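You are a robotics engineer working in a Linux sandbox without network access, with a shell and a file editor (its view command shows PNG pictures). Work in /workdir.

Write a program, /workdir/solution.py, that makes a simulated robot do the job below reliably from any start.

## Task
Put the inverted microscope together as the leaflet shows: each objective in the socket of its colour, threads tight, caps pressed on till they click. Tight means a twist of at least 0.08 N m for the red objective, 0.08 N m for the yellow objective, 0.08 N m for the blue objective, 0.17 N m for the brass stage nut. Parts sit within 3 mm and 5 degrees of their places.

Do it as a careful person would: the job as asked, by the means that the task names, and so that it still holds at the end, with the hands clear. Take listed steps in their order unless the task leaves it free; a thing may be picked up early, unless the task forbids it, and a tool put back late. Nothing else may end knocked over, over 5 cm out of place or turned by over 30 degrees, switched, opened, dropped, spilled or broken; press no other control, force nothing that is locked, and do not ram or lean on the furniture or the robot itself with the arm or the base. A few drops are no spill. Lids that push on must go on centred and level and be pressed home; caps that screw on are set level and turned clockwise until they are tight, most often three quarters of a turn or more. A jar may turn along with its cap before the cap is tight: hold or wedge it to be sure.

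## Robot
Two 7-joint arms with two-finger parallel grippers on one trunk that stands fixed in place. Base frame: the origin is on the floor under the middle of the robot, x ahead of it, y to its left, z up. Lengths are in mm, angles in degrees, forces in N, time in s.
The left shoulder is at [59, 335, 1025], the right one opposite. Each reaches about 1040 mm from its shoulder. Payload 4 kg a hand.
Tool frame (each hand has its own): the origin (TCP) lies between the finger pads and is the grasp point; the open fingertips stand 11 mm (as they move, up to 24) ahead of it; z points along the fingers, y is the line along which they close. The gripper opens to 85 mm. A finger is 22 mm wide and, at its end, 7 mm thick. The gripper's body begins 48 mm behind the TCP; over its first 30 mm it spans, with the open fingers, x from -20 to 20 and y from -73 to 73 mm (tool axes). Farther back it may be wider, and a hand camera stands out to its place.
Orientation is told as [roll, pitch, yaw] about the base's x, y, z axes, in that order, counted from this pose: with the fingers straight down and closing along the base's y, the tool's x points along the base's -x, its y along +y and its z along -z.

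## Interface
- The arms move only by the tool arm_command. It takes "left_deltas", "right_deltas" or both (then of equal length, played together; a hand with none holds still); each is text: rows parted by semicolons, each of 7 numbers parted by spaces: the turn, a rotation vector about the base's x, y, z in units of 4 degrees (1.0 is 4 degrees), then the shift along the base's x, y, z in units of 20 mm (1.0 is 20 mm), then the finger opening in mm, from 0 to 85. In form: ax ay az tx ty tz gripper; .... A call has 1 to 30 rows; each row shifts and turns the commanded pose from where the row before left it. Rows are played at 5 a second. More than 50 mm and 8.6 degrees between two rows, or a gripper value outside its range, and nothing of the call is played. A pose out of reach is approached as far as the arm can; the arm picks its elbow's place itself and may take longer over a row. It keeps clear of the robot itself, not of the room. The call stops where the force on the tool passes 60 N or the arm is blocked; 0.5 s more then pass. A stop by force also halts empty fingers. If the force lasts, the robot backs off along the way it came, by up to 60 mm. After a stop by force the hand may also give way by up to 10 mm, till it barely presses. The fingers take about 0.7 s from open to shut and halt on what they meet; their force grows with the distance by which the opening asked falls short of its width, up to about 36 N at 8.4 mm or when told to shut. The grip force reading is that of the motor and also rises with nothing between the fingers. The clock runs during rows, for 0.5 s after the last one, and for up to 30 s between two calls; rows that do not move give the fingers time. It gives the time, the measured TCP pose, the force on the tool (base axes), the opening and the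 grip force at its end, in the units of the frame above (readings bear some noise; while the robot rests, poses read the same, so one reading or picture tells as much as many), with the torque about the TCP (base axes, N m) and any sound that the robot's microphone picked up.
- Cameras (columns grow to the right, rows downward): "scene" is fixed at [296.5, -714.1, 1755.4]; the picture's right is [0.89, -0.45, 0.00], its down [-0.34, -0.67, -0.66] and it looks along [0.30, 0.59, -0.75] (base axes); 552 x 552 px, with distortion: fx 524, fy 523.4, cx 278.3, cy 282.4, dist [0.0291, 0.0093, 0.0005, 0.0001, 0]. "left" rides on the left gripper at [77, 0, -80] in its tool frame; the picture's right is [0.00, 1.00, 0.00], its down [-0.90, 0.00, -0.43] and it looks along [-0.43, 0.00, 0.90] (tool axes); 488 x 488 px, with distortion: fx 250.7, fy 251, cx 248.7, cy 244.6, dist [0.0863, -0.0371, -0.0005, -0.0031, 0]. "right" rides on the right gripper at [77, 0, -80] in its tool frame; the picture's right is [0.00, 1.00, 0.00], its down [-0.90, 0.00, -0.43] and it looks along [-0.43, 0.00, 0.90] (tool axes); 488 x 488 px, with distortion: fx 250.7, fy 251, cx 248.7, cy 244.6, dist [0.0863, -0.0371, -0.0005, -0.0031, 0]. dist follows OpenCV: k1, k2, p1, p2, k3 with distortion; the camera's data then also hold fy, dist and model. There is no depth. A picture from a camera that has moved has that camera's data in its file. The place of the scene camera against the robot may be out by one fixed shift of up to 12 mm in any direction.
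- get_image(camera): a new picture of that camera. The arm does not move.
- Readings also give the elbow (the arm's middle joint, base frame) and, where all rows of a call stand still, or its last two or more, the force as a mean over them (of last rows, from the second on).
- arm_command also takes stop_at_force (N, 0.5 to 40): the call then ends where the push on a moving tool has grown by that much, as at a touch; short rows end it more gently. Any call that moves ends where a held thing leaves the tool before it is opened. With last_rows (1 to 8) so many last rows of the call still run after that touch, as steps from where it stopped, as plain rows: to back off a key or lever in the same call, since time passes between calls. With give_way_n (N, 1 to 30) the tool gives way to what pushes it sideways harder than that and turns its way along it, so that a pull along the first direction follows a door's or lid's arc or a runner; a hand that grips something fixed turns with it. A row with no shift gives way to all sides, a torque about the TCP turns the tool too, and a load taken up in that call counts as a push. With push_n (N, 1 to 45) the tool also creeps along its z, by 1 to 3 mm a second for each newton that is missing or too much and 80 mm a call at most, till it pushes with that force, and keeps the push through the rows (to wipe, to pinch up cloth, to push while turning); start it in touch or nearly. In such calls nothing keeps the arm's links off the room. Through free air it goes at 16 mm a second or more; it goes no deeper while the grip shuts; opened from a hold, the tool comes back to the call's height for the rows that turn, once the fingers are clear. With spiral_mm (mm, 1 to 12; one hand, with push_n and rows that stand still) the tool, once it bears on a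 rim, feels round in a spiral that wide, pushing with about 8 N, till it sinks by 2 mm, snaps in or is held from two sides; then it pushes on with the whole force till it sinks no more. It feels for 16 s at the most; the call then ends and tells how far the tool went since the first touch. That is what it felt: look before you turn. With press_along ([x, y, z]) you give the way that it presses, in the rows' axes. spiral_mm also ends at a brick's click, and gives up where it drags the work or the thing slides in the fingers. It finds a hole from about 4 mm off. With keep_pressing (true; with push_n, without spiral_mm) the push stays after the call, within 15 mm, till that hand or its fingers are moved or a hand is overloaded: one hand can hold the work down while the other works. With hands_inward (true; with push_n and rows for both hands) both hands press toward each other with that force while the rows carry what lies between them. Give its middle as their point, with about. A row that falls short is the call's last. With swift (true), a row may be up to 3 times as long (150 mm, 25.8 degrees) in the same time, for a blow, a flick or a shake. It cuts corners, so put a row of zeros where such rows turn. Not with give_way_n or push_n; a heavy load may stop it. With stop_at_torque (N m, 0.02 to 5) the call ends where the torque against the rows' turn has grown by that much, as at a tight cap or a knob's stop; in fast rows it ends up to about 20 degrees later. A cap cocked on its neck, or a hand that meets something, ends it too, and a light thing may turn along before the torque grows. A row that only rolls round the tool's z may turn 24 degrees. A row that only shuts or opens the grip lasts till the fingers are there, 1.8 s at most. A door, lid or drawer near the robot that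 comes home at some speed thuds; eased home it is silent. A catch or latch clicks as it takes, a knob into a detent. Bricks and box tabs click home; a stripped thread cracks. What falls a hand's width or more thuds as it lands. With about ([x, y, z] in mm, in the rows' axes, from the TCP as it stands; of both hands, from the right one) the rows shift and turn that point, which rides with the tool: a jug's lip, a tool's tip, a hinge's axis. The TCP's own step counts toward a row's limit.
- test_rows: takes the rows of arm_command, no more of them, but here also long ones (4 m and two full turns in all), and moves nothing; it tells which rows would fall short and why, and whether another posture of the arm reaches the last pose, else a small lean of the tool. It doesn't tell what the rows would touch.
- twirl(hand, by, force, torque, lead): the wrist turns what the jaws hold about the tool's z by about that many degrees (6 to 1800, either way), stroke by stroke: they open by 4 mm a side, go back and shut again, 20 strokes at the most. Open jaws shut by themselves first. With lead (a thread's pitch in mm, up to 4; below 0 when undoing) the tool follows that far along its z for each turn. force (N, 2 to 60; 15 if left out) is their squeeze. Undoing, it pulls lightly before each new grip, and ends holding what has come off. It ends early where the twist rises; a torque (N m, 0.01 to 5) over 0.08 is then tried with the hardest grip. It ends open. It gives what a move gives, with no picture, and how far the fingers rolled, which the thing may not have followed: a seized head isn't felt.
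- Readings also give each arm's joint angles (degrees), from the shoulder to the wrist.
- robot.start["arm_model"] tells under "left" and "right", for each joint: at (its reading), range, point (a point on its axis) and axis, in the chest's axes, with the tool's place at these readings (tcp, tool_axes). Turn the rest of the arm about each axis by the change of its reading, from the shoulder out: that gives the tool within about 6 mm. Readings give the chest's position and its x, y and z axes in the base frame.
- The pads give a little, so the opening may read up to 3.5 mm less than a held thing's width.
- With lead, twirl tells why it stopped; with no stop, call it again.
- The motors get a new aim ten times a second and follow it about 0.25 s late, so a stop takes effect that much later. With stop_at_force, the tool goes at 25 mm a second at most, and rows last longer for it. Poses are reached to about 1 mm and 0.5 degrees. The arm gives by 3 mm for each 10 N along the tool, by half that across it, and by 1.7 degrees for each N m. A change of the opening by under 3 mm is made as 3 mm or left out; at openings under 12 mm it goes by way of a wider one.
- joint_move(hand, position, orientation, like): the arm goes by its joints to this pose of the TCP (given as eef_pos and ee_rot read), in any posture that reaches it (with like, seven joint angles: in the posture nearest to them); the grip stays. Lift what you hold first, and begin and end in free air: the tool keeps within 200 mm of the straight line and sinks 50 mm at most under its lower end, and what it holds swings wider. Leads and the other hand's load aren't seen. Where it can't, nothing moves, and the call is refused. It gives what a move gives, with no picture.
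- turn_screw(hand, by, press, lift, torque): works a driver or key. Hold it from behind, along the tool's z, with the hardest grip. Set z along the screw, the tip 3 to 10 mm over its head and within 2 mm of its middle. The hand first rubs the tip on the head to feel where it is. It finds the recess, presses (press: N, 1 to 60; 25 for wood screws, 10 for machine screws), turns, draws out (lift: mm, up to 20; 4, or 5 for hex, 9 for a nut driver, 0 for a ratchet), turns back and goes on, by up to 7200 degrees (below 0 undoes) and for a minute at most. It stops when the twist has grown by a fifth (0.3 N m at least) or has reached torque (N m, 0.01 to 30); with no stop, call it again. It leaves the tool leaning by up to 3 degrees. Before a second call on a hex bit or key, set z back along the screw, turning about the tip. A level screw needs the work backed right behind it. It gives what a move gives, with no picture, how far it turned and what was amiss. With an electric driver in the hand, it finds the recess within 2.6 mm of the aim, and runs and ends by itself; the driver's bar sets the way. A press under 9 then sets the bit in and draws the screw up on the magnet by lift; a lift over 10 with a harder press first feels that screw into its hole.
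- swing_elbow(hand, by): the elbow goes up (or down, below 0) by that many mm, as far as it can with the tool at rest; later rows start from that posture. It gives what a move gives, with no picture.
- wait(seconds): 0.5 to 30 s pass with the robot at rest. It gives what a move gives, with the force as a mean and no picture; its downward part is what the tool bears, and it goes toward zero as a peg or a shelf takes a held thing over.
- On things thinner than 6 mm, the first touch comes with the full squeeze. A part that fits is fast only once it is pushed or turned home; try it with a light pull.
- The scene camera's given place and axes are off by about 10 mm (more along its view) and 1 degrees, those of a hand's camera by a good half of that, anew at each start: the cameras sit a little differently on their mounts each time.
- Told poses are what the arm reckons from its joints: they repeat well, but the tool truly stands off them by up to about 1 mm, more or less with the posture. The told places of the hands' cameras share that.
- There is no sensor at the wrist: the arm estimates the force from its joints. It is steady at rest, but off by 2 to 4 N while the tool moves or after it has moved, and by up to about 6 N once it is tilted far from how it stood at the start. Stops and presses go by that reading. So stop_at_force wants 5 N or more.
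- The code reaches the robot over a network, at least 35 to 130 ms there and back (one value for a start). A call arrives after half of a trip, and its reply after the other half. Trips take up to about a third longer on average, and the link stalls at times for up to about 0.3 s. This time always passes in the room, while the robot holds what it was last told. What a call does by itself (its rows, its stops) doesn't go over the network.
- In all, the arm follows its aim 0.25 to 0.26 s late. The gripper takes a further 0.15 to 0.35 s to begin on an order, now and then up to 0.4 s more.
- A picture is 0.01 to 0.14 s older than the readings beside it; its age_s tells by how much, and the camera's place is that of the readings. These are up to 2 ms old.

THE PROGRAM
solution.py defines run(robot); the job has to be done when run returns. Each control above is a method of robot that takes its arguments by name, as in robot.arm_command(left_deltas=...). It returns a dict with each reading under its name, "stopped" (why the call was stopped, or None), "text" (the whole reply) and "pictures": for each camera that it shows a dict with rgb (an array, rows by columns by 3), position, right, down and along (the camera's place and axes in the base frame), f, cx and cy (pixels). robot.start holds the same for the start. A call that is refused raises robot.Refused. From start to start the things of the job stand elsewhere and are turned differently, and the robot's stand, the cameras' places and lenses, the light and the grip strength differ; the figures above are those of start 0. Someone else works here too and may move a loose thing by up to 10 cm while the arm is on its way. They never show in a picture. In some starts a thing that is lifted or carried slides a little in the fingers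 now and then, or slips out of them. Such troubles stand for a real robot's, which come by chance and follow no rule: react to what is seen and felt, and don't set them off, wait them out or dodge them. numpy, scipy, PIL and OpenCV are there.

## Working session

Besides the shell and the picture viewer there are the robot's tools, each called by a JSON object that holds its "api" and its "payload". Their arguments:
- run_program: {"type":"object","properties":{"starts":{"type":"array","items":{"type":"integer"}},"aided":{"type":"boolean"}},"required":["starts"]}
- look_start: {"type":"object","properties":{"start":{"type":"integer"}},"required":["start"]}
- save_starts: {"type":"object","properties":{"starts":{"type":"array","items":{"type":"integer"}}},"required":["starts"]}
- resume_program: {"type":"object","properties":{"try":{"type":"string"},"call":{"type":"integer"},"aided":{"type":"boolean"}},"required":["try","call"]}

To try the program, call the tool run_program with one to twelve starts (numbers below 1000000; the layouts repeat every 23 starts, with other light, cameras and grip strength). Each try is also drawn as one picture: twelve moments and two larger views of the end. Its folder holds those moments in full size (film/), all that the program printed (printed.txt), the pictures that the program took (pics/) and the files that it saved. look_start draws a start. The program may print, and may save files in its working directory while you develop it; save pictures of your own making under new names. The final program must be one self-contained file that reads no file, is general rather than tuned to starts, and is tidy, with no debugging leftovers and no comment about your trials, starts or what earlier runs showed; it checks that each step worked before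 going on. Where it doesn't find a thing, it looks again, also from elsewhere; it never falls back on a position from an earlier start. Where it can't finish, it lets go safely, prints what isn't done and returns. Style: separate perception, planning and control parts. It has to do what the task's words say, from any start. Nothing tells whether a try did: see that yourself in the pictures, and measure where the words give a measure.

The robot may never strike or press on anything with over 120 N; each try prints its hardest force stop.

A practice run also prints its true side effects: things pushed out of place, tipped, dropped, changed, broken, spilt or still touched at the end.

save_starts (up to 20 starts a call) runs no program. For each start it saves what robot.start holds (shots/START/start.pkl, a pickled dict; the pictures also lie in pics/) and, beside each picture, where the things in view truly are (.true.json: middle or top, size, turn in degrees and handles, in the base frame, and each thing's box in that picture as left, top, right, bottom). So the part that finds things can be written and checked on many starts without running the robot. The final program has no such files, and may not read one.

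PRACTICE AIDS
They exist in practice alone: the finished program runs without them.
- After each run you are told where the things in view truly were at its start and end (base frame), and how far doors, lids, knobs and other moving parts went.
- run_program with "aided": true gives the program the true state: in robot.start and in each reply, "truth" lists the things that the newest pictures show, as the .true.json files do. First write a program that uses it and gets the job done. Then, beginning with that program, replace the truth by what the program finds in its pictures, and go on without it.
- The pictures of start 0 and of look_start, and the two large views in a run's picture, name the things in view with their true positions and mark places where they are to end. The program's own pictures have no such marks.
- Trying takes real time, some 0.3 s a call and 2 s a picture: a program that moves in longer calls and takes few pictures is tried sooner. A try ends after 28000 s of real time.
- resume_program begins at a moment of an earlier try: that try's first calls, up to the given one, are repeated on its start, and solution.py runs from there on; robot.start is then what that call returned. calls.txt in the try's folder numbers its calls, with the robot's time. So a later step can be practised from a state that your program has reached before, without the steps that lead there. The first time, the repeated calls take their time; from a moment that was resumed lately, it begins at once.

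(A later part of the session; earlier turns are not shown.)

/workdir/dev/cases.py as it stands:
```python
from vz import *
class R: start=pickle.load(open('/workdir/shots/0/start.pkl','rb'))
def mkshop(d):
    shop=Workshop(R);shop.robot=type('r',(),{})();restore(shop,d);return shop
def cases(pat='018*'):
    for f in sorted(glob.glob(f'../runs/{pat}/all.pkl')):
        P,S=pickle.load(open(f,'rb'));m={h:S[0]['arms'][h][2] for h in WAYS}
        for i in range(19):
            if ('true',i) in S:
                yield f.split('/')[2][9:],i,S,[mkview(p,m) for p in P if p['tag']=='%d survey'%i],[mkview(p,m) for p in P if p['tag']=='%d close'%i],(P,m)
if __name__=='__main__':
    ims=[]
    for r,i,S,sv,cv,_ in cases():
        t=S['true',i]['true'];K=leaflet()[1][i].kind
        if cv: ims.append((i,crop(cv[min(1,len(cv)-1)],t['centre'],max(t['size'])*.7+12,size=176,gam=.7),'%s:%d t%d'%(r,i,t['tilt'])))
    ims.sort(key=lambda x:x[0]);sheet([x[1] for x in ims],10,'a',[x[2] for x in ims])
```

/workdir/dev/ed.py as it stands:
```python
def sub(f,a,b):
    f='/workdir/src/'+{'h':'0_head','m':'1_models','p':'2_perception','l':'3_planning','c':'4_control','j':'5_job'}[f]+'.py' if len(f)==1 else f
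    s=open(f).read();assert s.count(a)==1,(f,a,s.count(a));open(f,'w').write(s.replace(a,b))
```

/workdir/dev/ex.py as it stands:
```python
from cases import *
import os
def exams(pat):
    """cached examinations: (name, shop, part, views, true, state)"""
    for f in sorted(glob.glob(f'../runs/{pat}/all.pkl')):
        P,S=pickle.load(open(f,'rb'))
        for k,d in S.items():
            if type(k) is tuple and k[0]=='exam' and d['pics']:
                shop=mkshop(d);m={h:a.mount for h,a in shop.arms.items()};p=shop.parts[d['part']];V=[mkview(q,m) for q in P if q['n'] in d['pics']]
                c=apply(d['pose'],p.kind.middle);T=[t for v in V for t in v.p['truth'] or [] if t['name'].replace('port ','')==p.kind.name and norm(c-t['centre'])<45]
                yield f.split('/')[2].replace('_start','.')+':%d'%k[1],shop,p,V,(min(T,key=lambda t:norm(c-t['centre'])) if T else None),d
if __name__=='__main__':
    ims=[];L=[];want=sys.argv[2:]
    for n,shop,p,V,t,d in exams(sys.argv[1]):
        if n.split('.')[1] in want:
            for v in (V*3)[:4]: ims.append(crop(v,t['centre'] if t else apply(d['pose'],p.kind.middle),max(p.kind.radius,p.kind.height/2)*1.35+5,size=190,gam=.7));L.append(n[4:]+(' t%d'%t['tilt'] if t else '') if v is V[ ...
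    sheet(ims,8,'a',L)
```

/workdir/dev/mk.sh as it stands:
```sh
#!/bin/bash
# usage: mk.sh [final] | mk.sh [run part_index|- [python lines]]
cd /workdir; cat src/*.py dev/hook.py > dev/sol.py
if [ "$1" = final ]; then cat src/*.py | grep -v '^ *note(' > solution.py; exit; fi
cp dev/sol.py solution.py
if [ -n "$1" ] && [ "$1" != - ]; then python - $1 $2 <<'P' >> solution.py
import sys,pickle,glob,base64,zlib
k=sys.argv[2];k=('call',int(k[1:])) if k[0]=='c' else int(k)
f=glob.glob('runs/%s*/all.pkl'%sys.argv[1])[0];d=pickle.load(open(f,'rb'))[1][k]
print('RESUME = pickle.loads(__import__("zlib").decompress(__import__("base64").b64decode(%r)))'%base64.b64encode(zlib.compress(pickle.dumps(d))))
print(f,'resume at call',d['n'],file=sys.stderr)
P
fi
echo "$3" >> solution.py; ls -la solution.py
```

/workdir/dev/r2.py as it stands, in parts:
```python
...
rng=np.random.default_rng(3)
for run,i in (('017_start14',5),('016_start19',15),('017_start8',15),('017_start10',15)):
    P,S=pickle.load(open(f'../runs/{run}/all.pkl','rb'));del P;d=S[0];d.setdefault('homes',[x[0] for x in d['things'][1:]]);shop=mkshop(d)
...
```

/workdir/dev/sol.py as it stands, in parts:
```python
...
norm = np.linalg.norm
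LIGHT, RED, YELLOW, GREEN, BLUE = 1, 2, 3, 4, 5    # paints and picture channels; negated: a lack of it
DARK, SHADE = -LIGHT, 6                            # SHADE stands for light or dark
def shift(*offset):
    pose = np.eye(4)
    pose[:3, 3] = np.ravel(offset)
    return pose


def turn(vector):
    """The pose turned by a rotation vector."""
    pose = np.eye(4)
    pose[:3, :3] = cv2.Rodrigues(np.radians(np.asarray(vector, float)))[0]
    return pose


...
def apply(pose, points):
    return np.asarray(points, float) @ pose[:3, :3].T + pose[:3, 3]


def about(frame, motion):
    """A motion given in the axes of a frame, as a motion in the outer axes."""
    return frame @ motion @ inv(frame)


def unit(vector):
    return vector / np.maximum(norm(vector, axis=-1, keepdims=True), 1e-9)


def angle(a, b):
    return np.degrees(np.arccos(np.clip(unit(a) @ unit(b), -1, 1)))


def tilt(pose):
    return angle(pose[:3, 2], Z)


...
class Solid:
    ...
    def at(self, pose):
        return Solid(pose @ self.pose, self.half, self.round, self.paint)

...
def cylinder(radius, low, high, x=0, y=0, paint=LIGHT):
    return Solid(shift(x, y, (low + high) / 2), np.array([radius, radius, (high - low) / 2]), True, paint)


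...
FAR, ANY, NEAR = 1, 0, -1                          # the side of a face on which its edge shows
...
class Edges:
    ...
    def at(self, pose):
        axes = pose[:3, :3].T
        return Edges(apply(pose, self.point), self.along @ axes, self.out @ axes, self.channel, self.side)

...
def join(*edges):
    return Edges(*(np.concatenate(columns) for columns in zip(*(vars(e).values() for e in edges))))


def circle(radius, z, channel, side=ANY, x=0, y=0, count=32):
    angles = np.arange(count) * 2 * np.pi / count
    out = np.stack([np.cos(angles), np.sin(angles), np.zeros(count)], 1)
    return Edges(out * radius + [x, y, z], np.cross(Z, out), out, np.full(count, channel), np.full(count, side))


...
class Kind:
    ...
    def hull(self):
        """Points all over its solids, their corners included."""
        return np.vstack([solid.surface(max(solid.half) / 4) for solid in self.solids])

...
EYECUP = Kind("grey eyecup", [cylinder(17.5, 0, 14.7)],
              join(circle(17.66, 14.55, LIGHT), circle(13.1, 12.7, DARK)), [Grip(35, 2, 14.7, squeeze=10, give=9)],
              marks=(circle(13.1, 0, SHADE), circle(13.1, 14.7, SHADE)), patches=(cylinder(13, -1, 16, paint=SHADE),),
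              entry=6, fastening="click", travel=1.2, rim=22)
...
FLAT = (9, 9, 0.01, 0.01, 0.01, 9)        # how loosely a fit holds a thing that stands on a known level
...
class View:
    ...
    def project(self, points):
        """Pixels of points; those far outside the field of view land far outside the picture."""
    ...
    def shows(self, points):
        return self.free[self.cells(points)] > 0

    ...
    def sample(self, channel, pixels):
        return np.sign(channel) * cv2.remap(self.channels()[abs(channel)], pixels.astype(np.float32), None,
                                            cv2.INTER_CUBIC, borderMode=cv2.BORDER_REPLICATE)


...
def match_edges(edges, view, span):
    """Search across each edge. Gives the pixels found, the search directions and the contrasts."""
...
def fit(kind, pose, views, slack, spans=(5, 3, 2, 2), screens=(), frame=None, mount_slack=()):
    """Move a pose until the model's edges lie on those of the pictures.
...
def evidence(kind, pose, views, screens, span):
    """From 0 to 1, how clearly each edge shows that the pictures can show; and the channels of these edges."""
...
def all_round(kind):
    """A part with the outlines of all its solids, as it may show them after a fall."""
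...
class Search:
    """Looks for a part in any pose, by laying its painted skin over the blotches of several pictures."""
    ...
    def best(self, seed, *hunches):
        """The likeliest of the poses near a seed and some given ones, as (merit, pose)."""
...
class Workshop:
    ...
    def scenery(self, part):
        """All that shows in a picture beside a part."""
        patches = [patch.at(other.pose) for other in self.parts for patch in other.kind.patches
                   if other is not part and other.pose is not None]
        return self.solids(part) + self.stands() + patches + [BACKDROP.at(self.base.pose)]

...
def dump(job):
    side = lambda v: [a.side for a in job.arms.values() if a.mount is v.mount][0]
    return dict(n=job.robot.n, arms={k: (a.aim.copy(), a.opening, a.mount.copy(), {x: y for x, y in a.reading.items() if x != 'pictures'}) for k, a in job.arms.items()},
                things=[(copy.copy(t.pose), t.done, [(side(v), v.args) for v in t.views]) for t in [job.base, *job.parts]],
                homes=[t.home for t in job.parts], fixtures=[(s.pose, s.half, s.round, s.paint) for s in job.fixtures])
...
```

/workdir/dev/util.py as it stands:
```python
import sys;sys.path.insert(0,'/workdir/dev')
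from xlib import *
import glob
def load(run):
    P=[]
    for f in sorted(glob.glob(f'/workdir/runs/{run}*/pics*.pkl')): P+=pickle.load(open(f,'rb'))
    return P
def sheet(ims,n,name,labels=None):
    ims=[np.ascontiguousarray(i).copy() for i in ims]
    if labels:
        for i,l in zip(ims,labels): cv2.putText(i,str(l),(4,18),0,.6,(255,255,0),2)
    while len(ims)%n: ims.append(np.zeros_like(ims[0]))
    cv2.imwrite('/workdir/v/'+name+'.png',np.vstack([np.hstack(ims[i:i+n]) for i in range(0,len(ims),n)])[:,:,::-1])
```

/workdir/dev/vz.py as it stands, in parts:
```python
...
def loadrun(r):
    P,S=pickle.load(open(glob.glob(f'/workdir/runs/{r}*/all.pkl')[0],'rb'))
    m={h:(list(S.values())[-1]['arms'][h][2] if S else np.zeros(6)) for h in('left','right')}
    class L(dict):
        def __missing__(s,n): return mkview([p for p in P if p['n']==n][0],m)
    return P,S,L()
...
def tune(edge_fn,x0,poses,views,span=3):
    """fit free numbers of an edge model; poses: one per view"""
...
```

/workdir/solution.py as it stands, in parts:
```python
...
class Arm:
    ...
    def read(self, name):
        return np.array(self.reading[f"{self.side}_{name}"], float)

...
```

View /workdir/v/a.png

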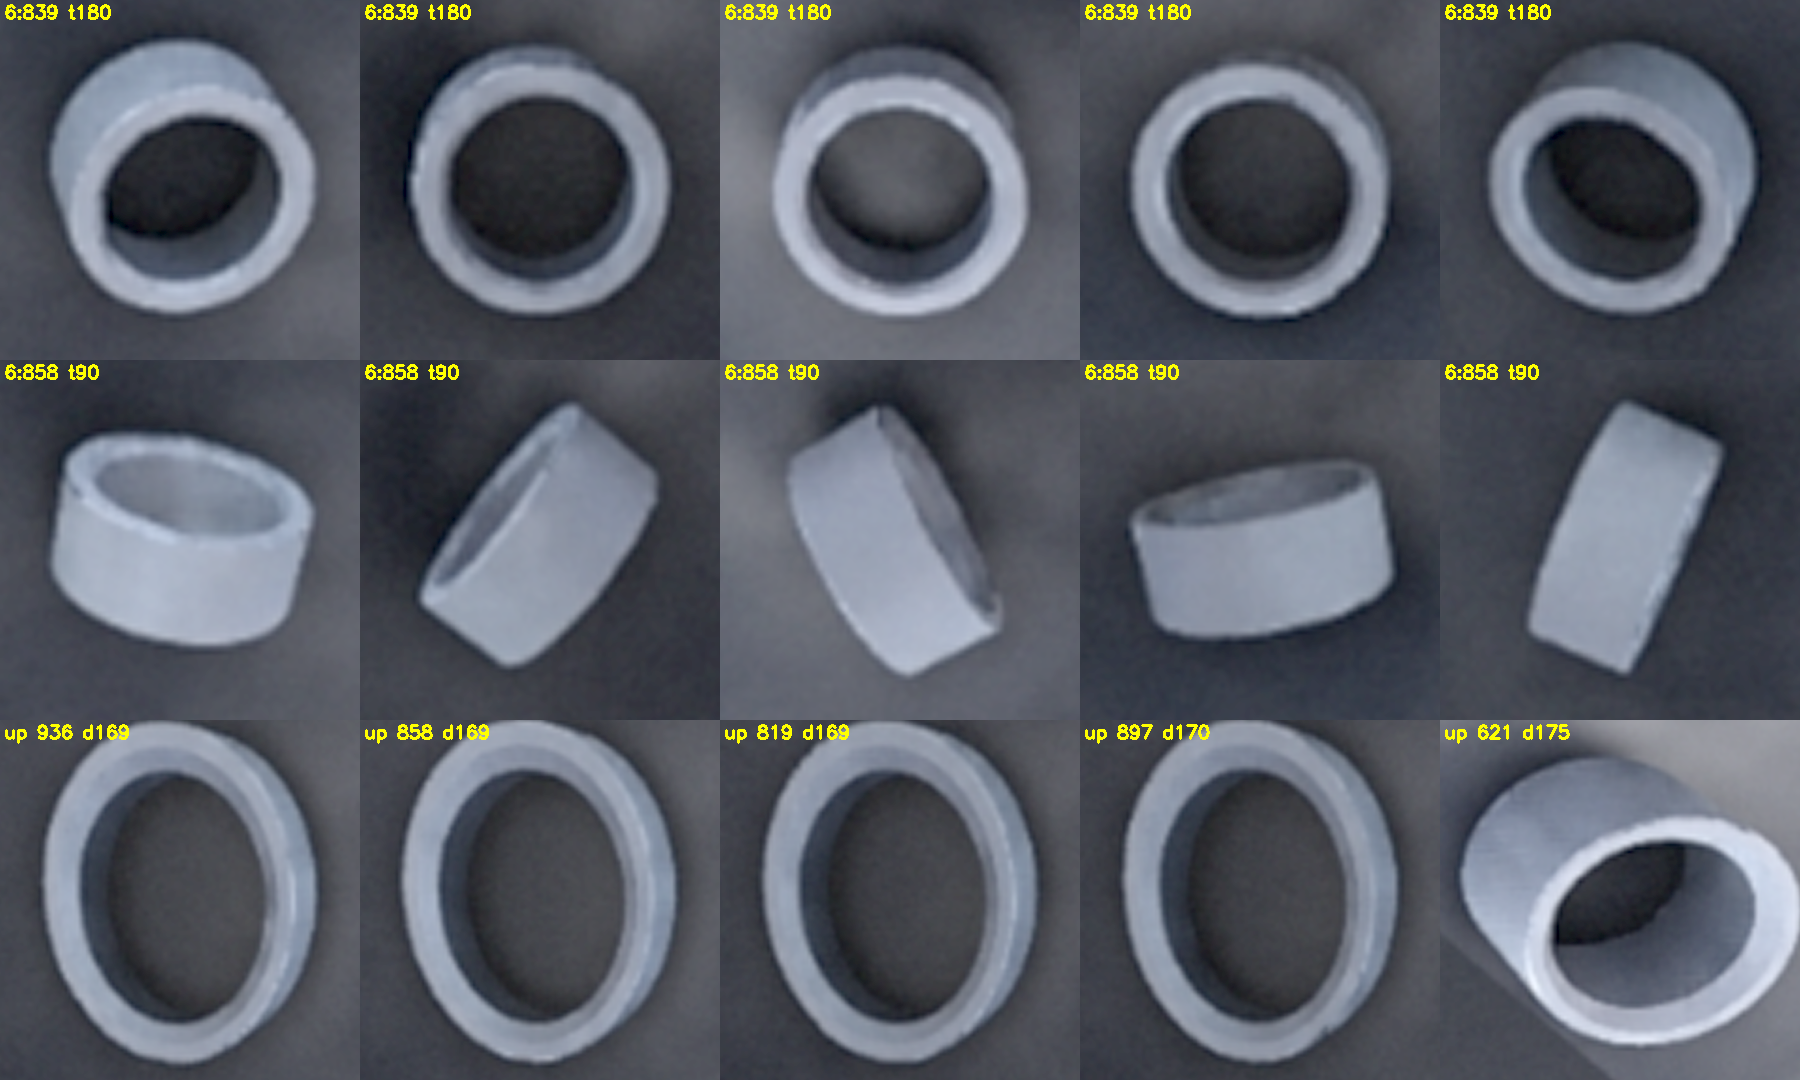

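```bash
cd /workdir/dev && cp -r ../src ../src_bak2 && cat > g2.py <<'E'
from ex import *
def offs(K,mark,pose,V):
    out=[]
    for v in V:
        E=mark.at(pose);E=E[v.shows(E.point)]
        if len(E)<10: continue
        f,a,g=match_edges(E,v,2.5);m=((f-v.project(E.point))*a).sum(1)
        out.append((np.clip((g-1.5)/5,0,1)*np.exp(-.5*(m/.7)**2)).mean())
    return np.round(out,2)
seen=[]
for n,shop,p,V,t,d in exams('0[12][90]_*'):
    if p.kind is EYECUP and t and t['tilt']>170:
        pose=d['pose'];K=p.kind
        pose=pose if tilt(pose)<90 else pose@about(shift(K.middle),turn(180*Y))
        print(n,'inv',pose[2,3].round(1),offs(K,circle(13.1,14.7,DARK),pose,V),offs(K,circle(13.1,12.7,DARK),pose,V))
        tune(lambda r,z,R,Z:join(circle(r,z,DARK),circle(R,Z,LIGHT,FAR)),[13.1,14,17.6,14.6],[pose]*len(V),V)
        o=[q for q in shop.parts if q.kind is EYECUP and q is not p][0]
        if o.pose is not None:
            pose=fit(all_round(K),o.pose,V,FLAT,(4,2,2))
            print(n,'up',offs(K,circle(13.1,14.7,DARK),pose,V),offs(K,circle(13.1,12.7,DARK),pose,V))
            tune(lambda r,z,R,Z:join(circle(r,z,DARK),circle(R,Z,LIGHT,FAR)),[13.1,14,17.6,14.6],[pose]*len(V),V)
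E
python g2.py
```

```text
019.6:480 inv 900.0 [0.84 0.84 0.9  0.85 0.92] [0.94 0.68 0.72 0.8  0.84]
tune [13.16 13.89 17.42 15.37] 263 0.19
019.6:480 up [0.41 0.92 0.54 0.3 ] [0.82 0.86 0.79 0.94]
tune [13.1  13.14 17.66 14.76] 196 0.22
020.6:839 inv 900.0 [0.85 0.85 0.74 0.76 0.6 ] [0.51 0.82 0.85 0.94 0.74]
tune [13.11 13.68 17.54 14.73] 251 0.24
020.6:839 up [0.36 0.5  0.41 0.82 0.29] [0.89 0.93 0.9  0.76 0.82]
tune [13.07 13.   17.43 14.95] 249 0.23
020.6:878 inv 900.0 [0.71 0.81 0.89 0.86 0.53] [0.7  0.91 0.79 0.91 0.86]
tune [13.1  13.55 17.65 14.39] 250 0.14
020.6:878 up [0.33 0.38 0.44 0.59 0.33] [0.95 0.97 0.9  0.94 0.84]
tune [13.1  12.84 17.43 14.77] 248 0.17
020.6:917 inv 900.0 [0.56 0.77 0.69 0.81 0.61] [0.79 0.72 0.89 0.85 0.76]
tune [13.14 13.46 17.68 14.38] 251 0.2
020.6:917 up [0.27 0.39 0.44 0.8  0.39] [0.98 0.88 0.85 0.87 0.96]
tune [13.13 12.78 17.48 14.69] 246 0.21
020.6:956 inv 900.0 [0.73 0.89 0.52 0.81 0.52] [0.68 0.85 0.85 0.91 0.88]
tune [13.13 13.41 17.61 14.51] 251 0.19
020.6:956 up [0.28 0.46 0.41 0.76 0.33] [0.95 0.96 0.79 0.88 0.91]
tune [13.12 12.85 17.42 14.87] 246 0.21
```

```bash
cd /workdir/dev && cat > g3.py <<'E'
from ex import *
def polar(pose,V,z=14.7):
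    r=np.arange(11,20,.1);a=np.radians(np.arange(0,360,2))
    P=np.stack([np.outer(r,np.cos(a)),np.outer(r,np.sin(a)),np.full((len(r),len(a)),z)],-1)
    out=[]
    for v in V:
        Q=apply(pose,P.reshape(-1,3))
        if v.shows(Q).all(): out.append(v.sample(LIGHT,v.project(Q).reshape(len(r),len(a),2)))
    return out
ims=[];L=[]
for n,shop,p,V,t,d in exams('0[12][90]_*'):
    if p.kind is EYECUP and t and t['tilt']>170 and n[-3:] in('480','839','956'):
        pose=d['pose'];K=p.kind
        pose=pose if tilt(pose)<90 else pose@about(shift(K.middle),turn(180*Y))
        o=[q for q in shop.parts if q.kind is EYECUP and q is not p][0]
        for nm,ps in (('inv',pose),('up',fit(all_round(K),o.pose,V,FLAT,(4,2,2)))):
            A=polar(shift(ps[:3,3]),V);A=[np.mean(A,0)]+(A*3)[:4]
            for x in A: ims.append(cv2.resize(np.repeat(np.clip((x-70)*2.2,0,255).astype('uint8')[...,None],3,2),(360,180)));L.append(nm)
sheet(ims,5,'a',L)
E
python g3.py
```

```text
(no output)
```

View /workdir/v/a.png

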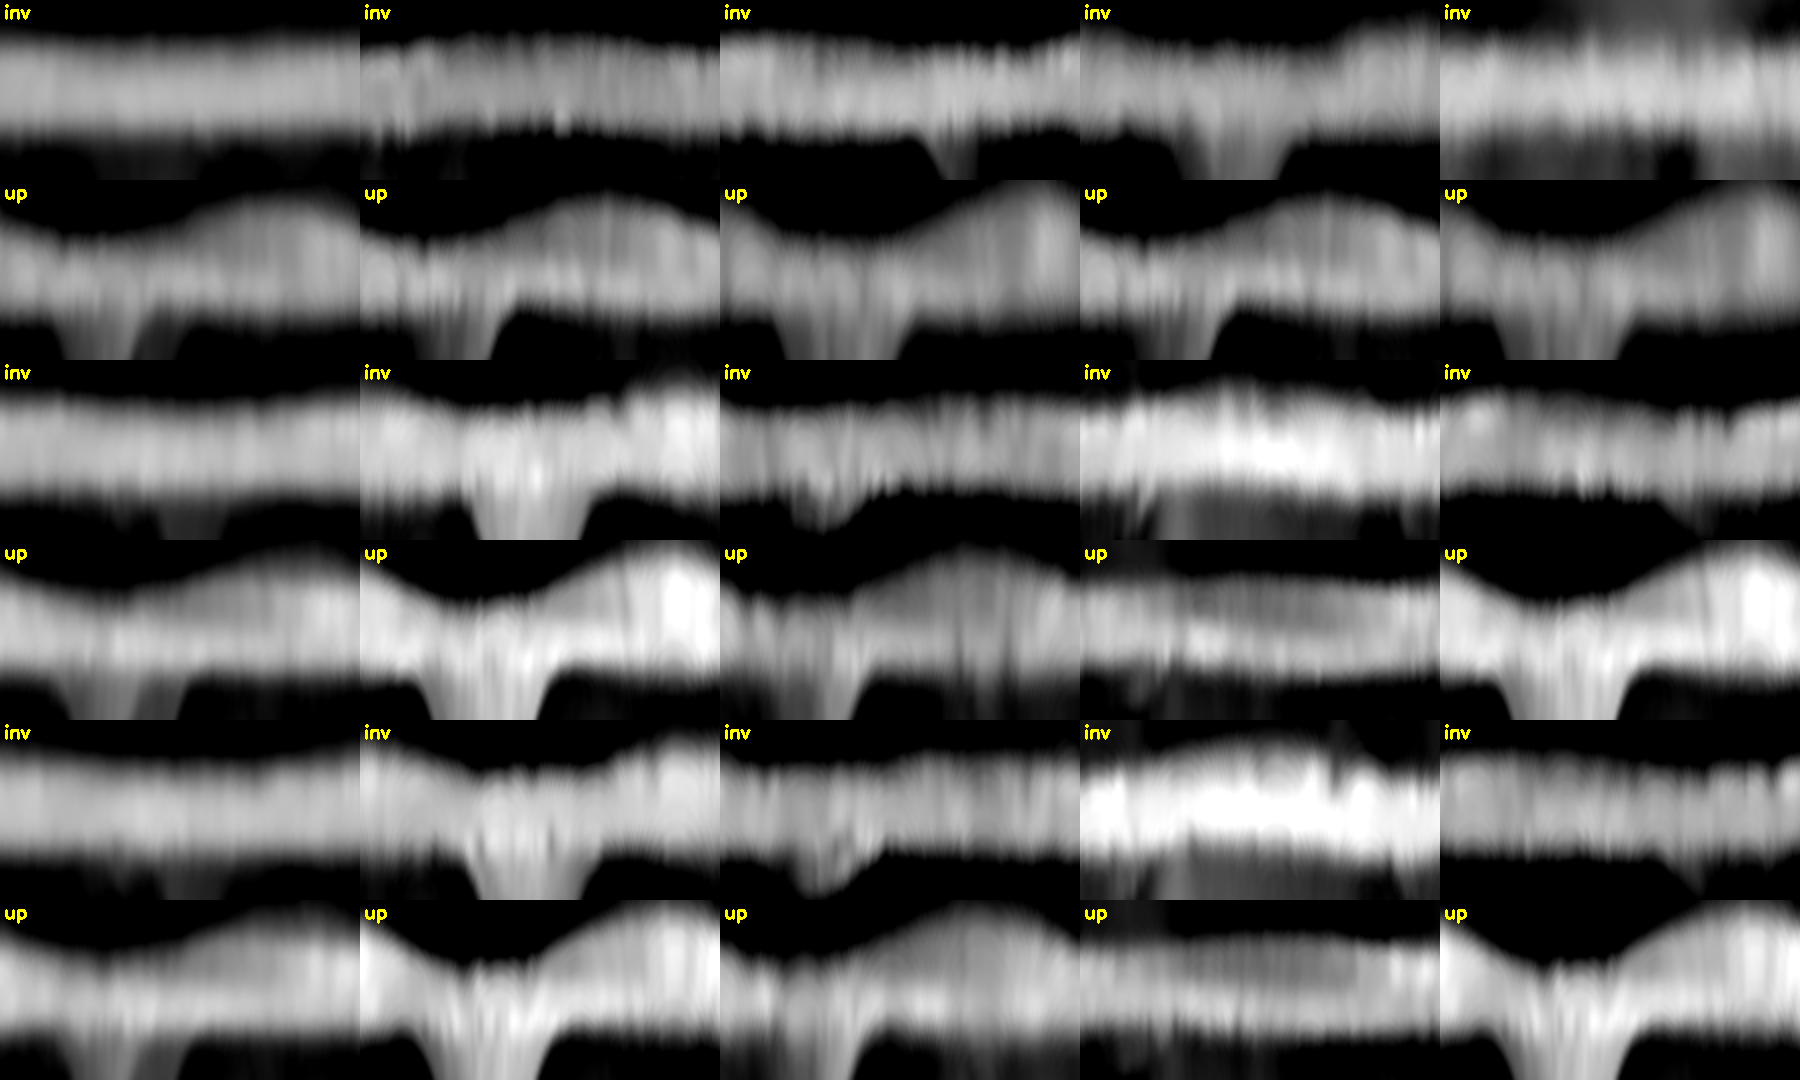

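```bash
cd /workdir/dev && cat > g2.py <<'E'
from ex import *
def offs(mark,pose,V):
    out=[]
    for v in V:
        E=mark.at(pose);away=(unit(E.point-v.pose[:3,3])*E.out).sum(1);E=E[v.shows(E.point)&np.choose(E.side+1,[away<-.2,True,away>.02])]
        if len(E)<8: continue
        f,a,g=match_edges(E,v,1)
        out.append(np.clip((g-1.5)/5,0,1).mean())
    return np.round(np.mean(out),2)
def rep(n,pose,V): print(n,[offs(circle(r,z,DARK,s),pose,V) for r,z,s in((15,14.7,ANY),(15.3,14.7,ANY),(15.6,14.7,ANY),(15.3,14.7,FAR),(15.3,14.7,NEAR),(14,14.7,NEAR),(13.5,14.7,NEAR),(13.1,14.7,NEAR),(13.1,14.7,FAR),(13.1,12,FAR),(13.1,11.5,ANY),(13.1,15.2,ANY))])
np.set_printoptions(legacy='1.25')
for n,shop,p,V,t,d in exams('0[12][90]_*'):
    if p.kind is EYECUP and t and t['tilt']>170:
        pose=d['pose'];K=p.kind
        pose=pose if tilt(pose)<90 else pose@about(shift(K.middle),turn(180*Y))
        rep(n+' inv',pose,V)
        o=[q for q in shop.parts if q.kind is EYECUP and q is not p][0]
        if o.pose is not None:
            rep(n+' up ',fit(all_round(K),o.pose,V,FLAT,(4,2,2)),V)
for r in ('017_start8','017_start10','016_start3','016_start6','016_start7','016_start13','015_start0'):
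    try: P,S,VV=loadrun(r)
    except Exception as e: continue
    pose=S[0]['things'][14][0];c=[]
    for q in P:
        if q['cam']=='scene' or q['tag'][:2] in('14','15','16','17','18'): continue
        if q['tag'][:2]=='13' and any(x[2][:2]=='13' for x in c): continue
        v=VV[q['n']];oc=apply(pose,K.middle)
        if v.shows(oc[None]+[[20,0,0],[-20,0,0],[0,20,0],[0,-20,0]]).all(): c.append((norm(v.pose[:3,3]-oc),q['n'],q['tag']))
    V=[VV[n] for d,n,_ in sorted(c)[:5]]
    rep(r+' %d'%np.mean([d for d,n,_ in sorted(c)[:5]]),fit(all_round(K),pose,V,FLAT,(4,2,2)),V)
E
python g2.py
```

```text
019.6:480 inv [0.09, 0.05, 0.02, 0.08, 0.0, 1.0, 1.0, 1.0, 1.0, 0.95, 0.88, 0.99]
019.6:480 up  [0.45, 0.44, 0.44, 0.63, 0.17, 1.0, 1.0, 0.9, 0.64, 1.0, 0.75, 0.67]
020.6:839 inv [0.07, 0.07, 0.04, 0.08, 0.12, 0.95, 1.0, 1.0, 0.98, 0.87, 0.74, 0.91]
020.6:839 up  [0.55, 0.54, 0.49, 0.68, 0.12, 0.97, 1.0, 0.8, 0.57, 0.97, 0.84, 0.54]
020.6:878 inv [0.03, 0.03, 0.05, 0.04, 0.01, 0.97, 1.0, 1.0, 0.99, 0.94, 0.76, 0.87]
020.6:878 up  [0.61, 0.56, 0.54, 0.71, 0.18, 0.97, 0.97, 0.68, 0.51, 1.0, 0.89, 0.48]
020.6:917 inv [0.06, 0.06, 0.07, 0.07, 0.0, 1.0, 1.0, 1.0, 0.97, 0.91, 0.79, 0.84]
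020.6:917 up  [0.63, 0.58, 0.53, 0.66, 0.3, 1.0, 0.92, 0.69, 0.56, 1.0, 0.91, 0.55]
020.6:956 inv [0.09, 0.06, 0.04, 0.09, 0.0, 1.0, 1.0, 0.8, 0.98, 0.91, 0.81, 0.83]
020.6:956 up  [0.63, 0.61, 0.54, 0.72, 0.33, 1.0, 1.0, 0.62, 0.57, 0.99, 0.91, 0.5]
017_start8 236 [0.35, 0.34, 0.3, 0.56, 0.0, 0.85, 1.0, 0.83, 0.57, 0.98, 0.94, 0.65]
017_start10 330 [0.55, 0.5, 0.45, 0.4, 0.75, 1.0, 1.0, 0.82, 0.83, 0.91, 0.86, 0.72]
016_start3 327 [0.26, 0.2, 0.14, 0.32, 0.24, 1.0, 1.0, 1.0, 1.0, 0.99, 0.99, 0.97]
016_start6 342 [0.24, 0.12, 0.12, 0.12, 0.0, 1.0, 1.0, 1.0, 1.0, 1.0, 1.0, 1.0]
016_start7 338 [0.03, 0.01, 0.02, 0.02, nan, nan, nan, 1.0, 0.96, 1.0, 1.0, 0.96]
016_start13 181 [0.66, 0.61, 0.47, 0.6, 0.56, 1.0, 0.9, 0.4, 0.61, 0.94, 0.94, 0.53]
numpy/_core/fromnumeric.py:3860: RuntimeWarning: Mean of empty slice.
  return _methods._mean(a, axis=axis, dtype=dtype,
numpy/_core/_methods.py:144: RuntimeWarning: invalid value encountered in scalar divide
  ret = ret.dtype.type(ret / rcount)
Traceback (most recent call last):
  File "/workdir/dev/g2.py", line 23, in <module>
    pose=S[0]['things'][14][0];c=[]
         ~^^^
KeyError: 0
```

```bash
cd /workdir/dev && python - <<'E'
from ed import sub
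sub('m',"""              marks=(circle(13.1, 0, SHADE), circle(13.1, 14.7, SHADE)), patches=(cylinder(13, -1, 16, paint=SHADE),),
              entry=6,""","""              marks=(circle(13.1, 0, DARK, FAR), circle(13.1, 13.4, DARK), circle(15.1, 14.7, DARK)),
              patches=(cylinder(13, -1, 16, paint=SHADE),), entry=6,""")
E
./mk.sh >/dev/null; cat > f5.py <<'E'
from ex import *
seen=[];OUT=[]
def old():
    for r,i,S,sv,cv,_ in cases('018*'):
        d=S['true',i];d.setdefault('homes',[x[0] for x in S[0]['things'][1:]]);shop=mkshop(d);p=shop.parts[i];p.pose=shift(np.array(d['true']['centre'])-p.kind.middle+2)
        if cv: yield '018.%s'%r,shop,p,(cv if len(cv)>2 else cv+sv),d['true'],d
def more(g):
    for n,shop,p,V,t,d in g:
        yield n,shop,p,V,t,d
        if p.kind is EYECUP and t and t['tilt']>170:
            o=[q for q in shop.parts if q.kind is EYECUP and q is not p][0];p.pose=d['pose']
            yield n+'u',shop,o,V,dict(tilt=0,centre=list(apply(o.pose,o.kind.middle)+np.random.rand(3)*1e-3)),d
for n,shop,p,V,t,d in (old() if sys.argv[1]=='old' else more(exams(sys.argv[1]))):
    K=p.kind;i=shop.parts.index(p)
    if t and (n[:6],t['centre']) in seen: continue
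    if t: seen.append((n[:6],t['centre']))
    s=Search(K,V,shop.scenery(p));R=[];rf=s.refined
    def ref(x):
        r=list(rf(x));R.extend(r);return r
    s.refined=ref;s.best(apply(p.pose,K.middle));C=[];model=all_round(K);bare=replace(model,edges=model.edges[sum(len(m) for m in K.marks):])
    for m,pose in sorted(R,key=lambda r:-r[0])[:24]:
        o1=evidence(model,pose,V,s.known,1.5)[0];o0=evidence(bare,pose,V,s.known,1.5)[0]
        mk=[(evidence(replace(model,edges=k,walls=()),pose,V,s.known,1.5)[0]-.5).sum()/len(k)/len(V) for k in K.marks]
        rest=m-.65*o1.sum()/(len(o1)+20)-.25*sum(mk)/max(len(mk),1)
        C.append(dict(m=m,pose=pose,o0=o0.sum()/(len(o0)+20),mk=mk,rest=rest,tilt=tilt(pose),err=norm(apply(pose,(K.hull.max(0)+K.hull.min(0))/2)-t['centre']) if t else -1))
    OUT.append((n,i,t,C))
pickle.dump(OUT,open(sys.argv[2],'wb'))
E
(timeout 1500 python f5.py old o_a.pkl & timeout 1500 python f5.py '0[12][90]_*' o_b.pkl; wait) 2>&1 | tail
```

```text
Still running in the background as job /tmp/bash_jobs.1000/c1fbff915961 (pid 27423).
```

```bash
cd /workdir/dev && cat > f6.py <<'E'
from vz import *
A=pickle.load(open('o_a.pkl','rb'))+pickle.load(open('o_b.pkl','rb'))
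W=float(sys.argv[1]);out={};false=[]
for n,i,t,C in A:
    for c in C: c['n']=c['rest']+.65*c['o0']+W*sum(c['mk'])/max(len(c['mk']),1)**float(sys.argv[2])
    b=max(C,key=lambda c:c['n']);o=max([c for c in C if angle(c['pose'][:3,2],b['pose'][:3,2])>25] or [dict(n=0,tilt=-1)],key=lambda c:c['n'])
    if t: out.setdefault(i,[]).append('%s %.2f+%.2f t%d/%d%s'%(n[2:],b['n'],b['n']-o['n'],round(b['tilt']),t['tilt'],' BAD e%d'%b['err'] if abs(b['tilt']-t['tilt'])>8 or b['err']>3 else ''))
    else: false.append((round(float(b['n']),2),n,i,round(b['tilt'])))
for i in sorted(out): print(i,' | '.join(out[i]))
print(sorted(false)[-14:])
E
python f6.py .25 .5
```

```text
0 8.1 0.52+0.02 t90/180 BAD e17 | 8.16 0.54+0.00 t125/180 BAD e8 | 8.8 0.56+0.00 t46/180 BAD e17
1 8.1 0.58+0.58 t87/92 | 8.15 0.67+0.67 t92/92 | 8.16 0.47+0.08 t75/75 | 8.8 0.63+0.16 t92/95
2 8.1 0.63+0.20 t91/91 | 8.15 0.70+0.70 t91/91 | 8.16 0.49+0.49 t0/0 | 8.8 0.63+0.63 t91/91 | 9.6:92 0.66+0.66 t91/90 | 9.6:113 0.45+0.45 t0/0
3 8.1 0.68+0.68 t91/91 | 8.15 0.63+0.63 t91/91 | 8.16 0.60+0.13 t109/112 | 8.8 0.72+0.72 t91/91
4 8.1 0.80+0.36 t9/10 | 8.15 0.87+0.37 t9/9 | 8.16 0.85+0.23 t0/1 | 8.8 0.88+0.20 t0/1
5 9.6:159 0.75+0.09 t180/180 | 9.8:282 0.79+0.20 t42/42 | 9.8:300 0.92+0.35 t0/0
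7 9.6:204 0.89+0.07 t0/0 | 9.8:346 0.88+0.11 t0/0
8 9.6:251 0.86+0.86 t0/0 | 9.8:393 0.81+0.81 t0/0
9 8.16 0.34+0.06 t64/159 BAD e30
10 8.16 0.71+0.18 t90/90
11 9.8:790 0.74+0.74 t90/90
13 8.16 0.70+0.70 t90/90 | 9.6:442 0.77+0.77 t90/90 | 9.6:461 0.76+0.00 t90/90 | 9.6:480 0.83+0.83 t180/180 | 0.6:794 0.53+0.01 t137/139 | 0.6:819 0.77+0.02 t90/90 | 0.6:839 0.78+0.78 t180/180 | 0.6:858 0.75+0.01 t90/90 | 0.6:878 0.78+0.04 t180/180 | 0.6:897 0.73+0.01 t90/90 | 0.6:917 0.78+0.05 t180/180 | 0.6:936 0.72+0.00 t90/90 | 0.6:956 0.78+0.05 t180/180
14 9.6:480u 0.79+0.04 t0/0 | 0.6:839u 0.81+0.08 t0/0 | 0.6:878u 0.82+0.08 t0/0 | 0.6:917u 0.81+0.07 t0/0 | 0.6:956u 0.81+0.07 t0/0
15 8.16 0.37+0.18 t58/58 BAD e9
16 9.6:517 0.69+0.13 t0/0 | 9.6:551 0.76+0.19 t0/0 | 9.6:585 0.69+0.11 t0/0 | 9.8:779 0.47+0.01 t78/77 | 9.8:833 0.44+0.02 t78/78 | 9.8:897 0.45+0.01 t75/78
[(0.31, '019.8:166', 2, 0), (0.32, '019.6:308', 12, 18), (0.32, '019.8:732', 13, 180), (0.33, '019.8:156', 2, 0), (0.33, '019.8:220', 2, 0), (0.33, '019.8:92', 2, 0), (0.35, '019.6:390', 12, 21), (0.36, '019.8:241', 2, 0), (0.41, '019.8:177', 2, 27), (0.41, '019.8:573', 13, 172), (0.42, '019.8:113', 2, 153), (0.76, '020.6:565', 12, 90), (0.84, '019.8:440', 12, 180), (0.9, '020.6:586', 12, 0)]
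```

```bash
cd /workdir/dev && python - <<'E'
from ed import sub
sub('p',"    edges = list(kind.marks)\n","    edges = []\n")
sub('p',"""        marks = sum((evidence(replace(model, edges=mark, walls=()), pose, self.views, self.known, 1.5)[0] - 0.5).sum()
                    / len(mark) for mark in kind.marks) / len(self.views) / max(len(kind.marks), 1)
""","""        marks = sum((evidence(replace(model, edges=mark, walls=()), pose, self.views, self.known, 1.5)[0] - 0.5).sum()
                    / len(mark) / np.sqrt(len(kind.marks)) for mark in kind.marks) / len(self.views)
""")
sub('p','''    def best(self, seed, *hunches):
        """The likeliest of the poses near a seed and some given ones, as (merit, pose)."""
''','''    def best(self, seed, *hunches):
        """The likeliest of the poses near a seed and some expected ones, as (merit, pose).

        A part on its side shows little of its ends, so in doubt it is taken to lie the way round that is expected.
        """
        def rank(merit, pose):
            return merit + sum(0.02 * pose[:2, 2] @ hunch[:2, 2] for hunch in hunches)

''')
sub('p',"        merit, pose = max(rated, key=lambda pair: pair[0])\n        return merit, unspun","        merit, pose = max(rated, key=lambda pair: rank(*pair))\n        return merit, unspun")
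E
./mk.sh final; cd ..; python -c "import ast;ast.parse(open('solution.py').read())"; grep -n "note" solution.py; cd dev; ./mk.sh
```

```text
-rw-r--r-- 1 agent agent 101802 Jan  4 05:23 solution.py
```

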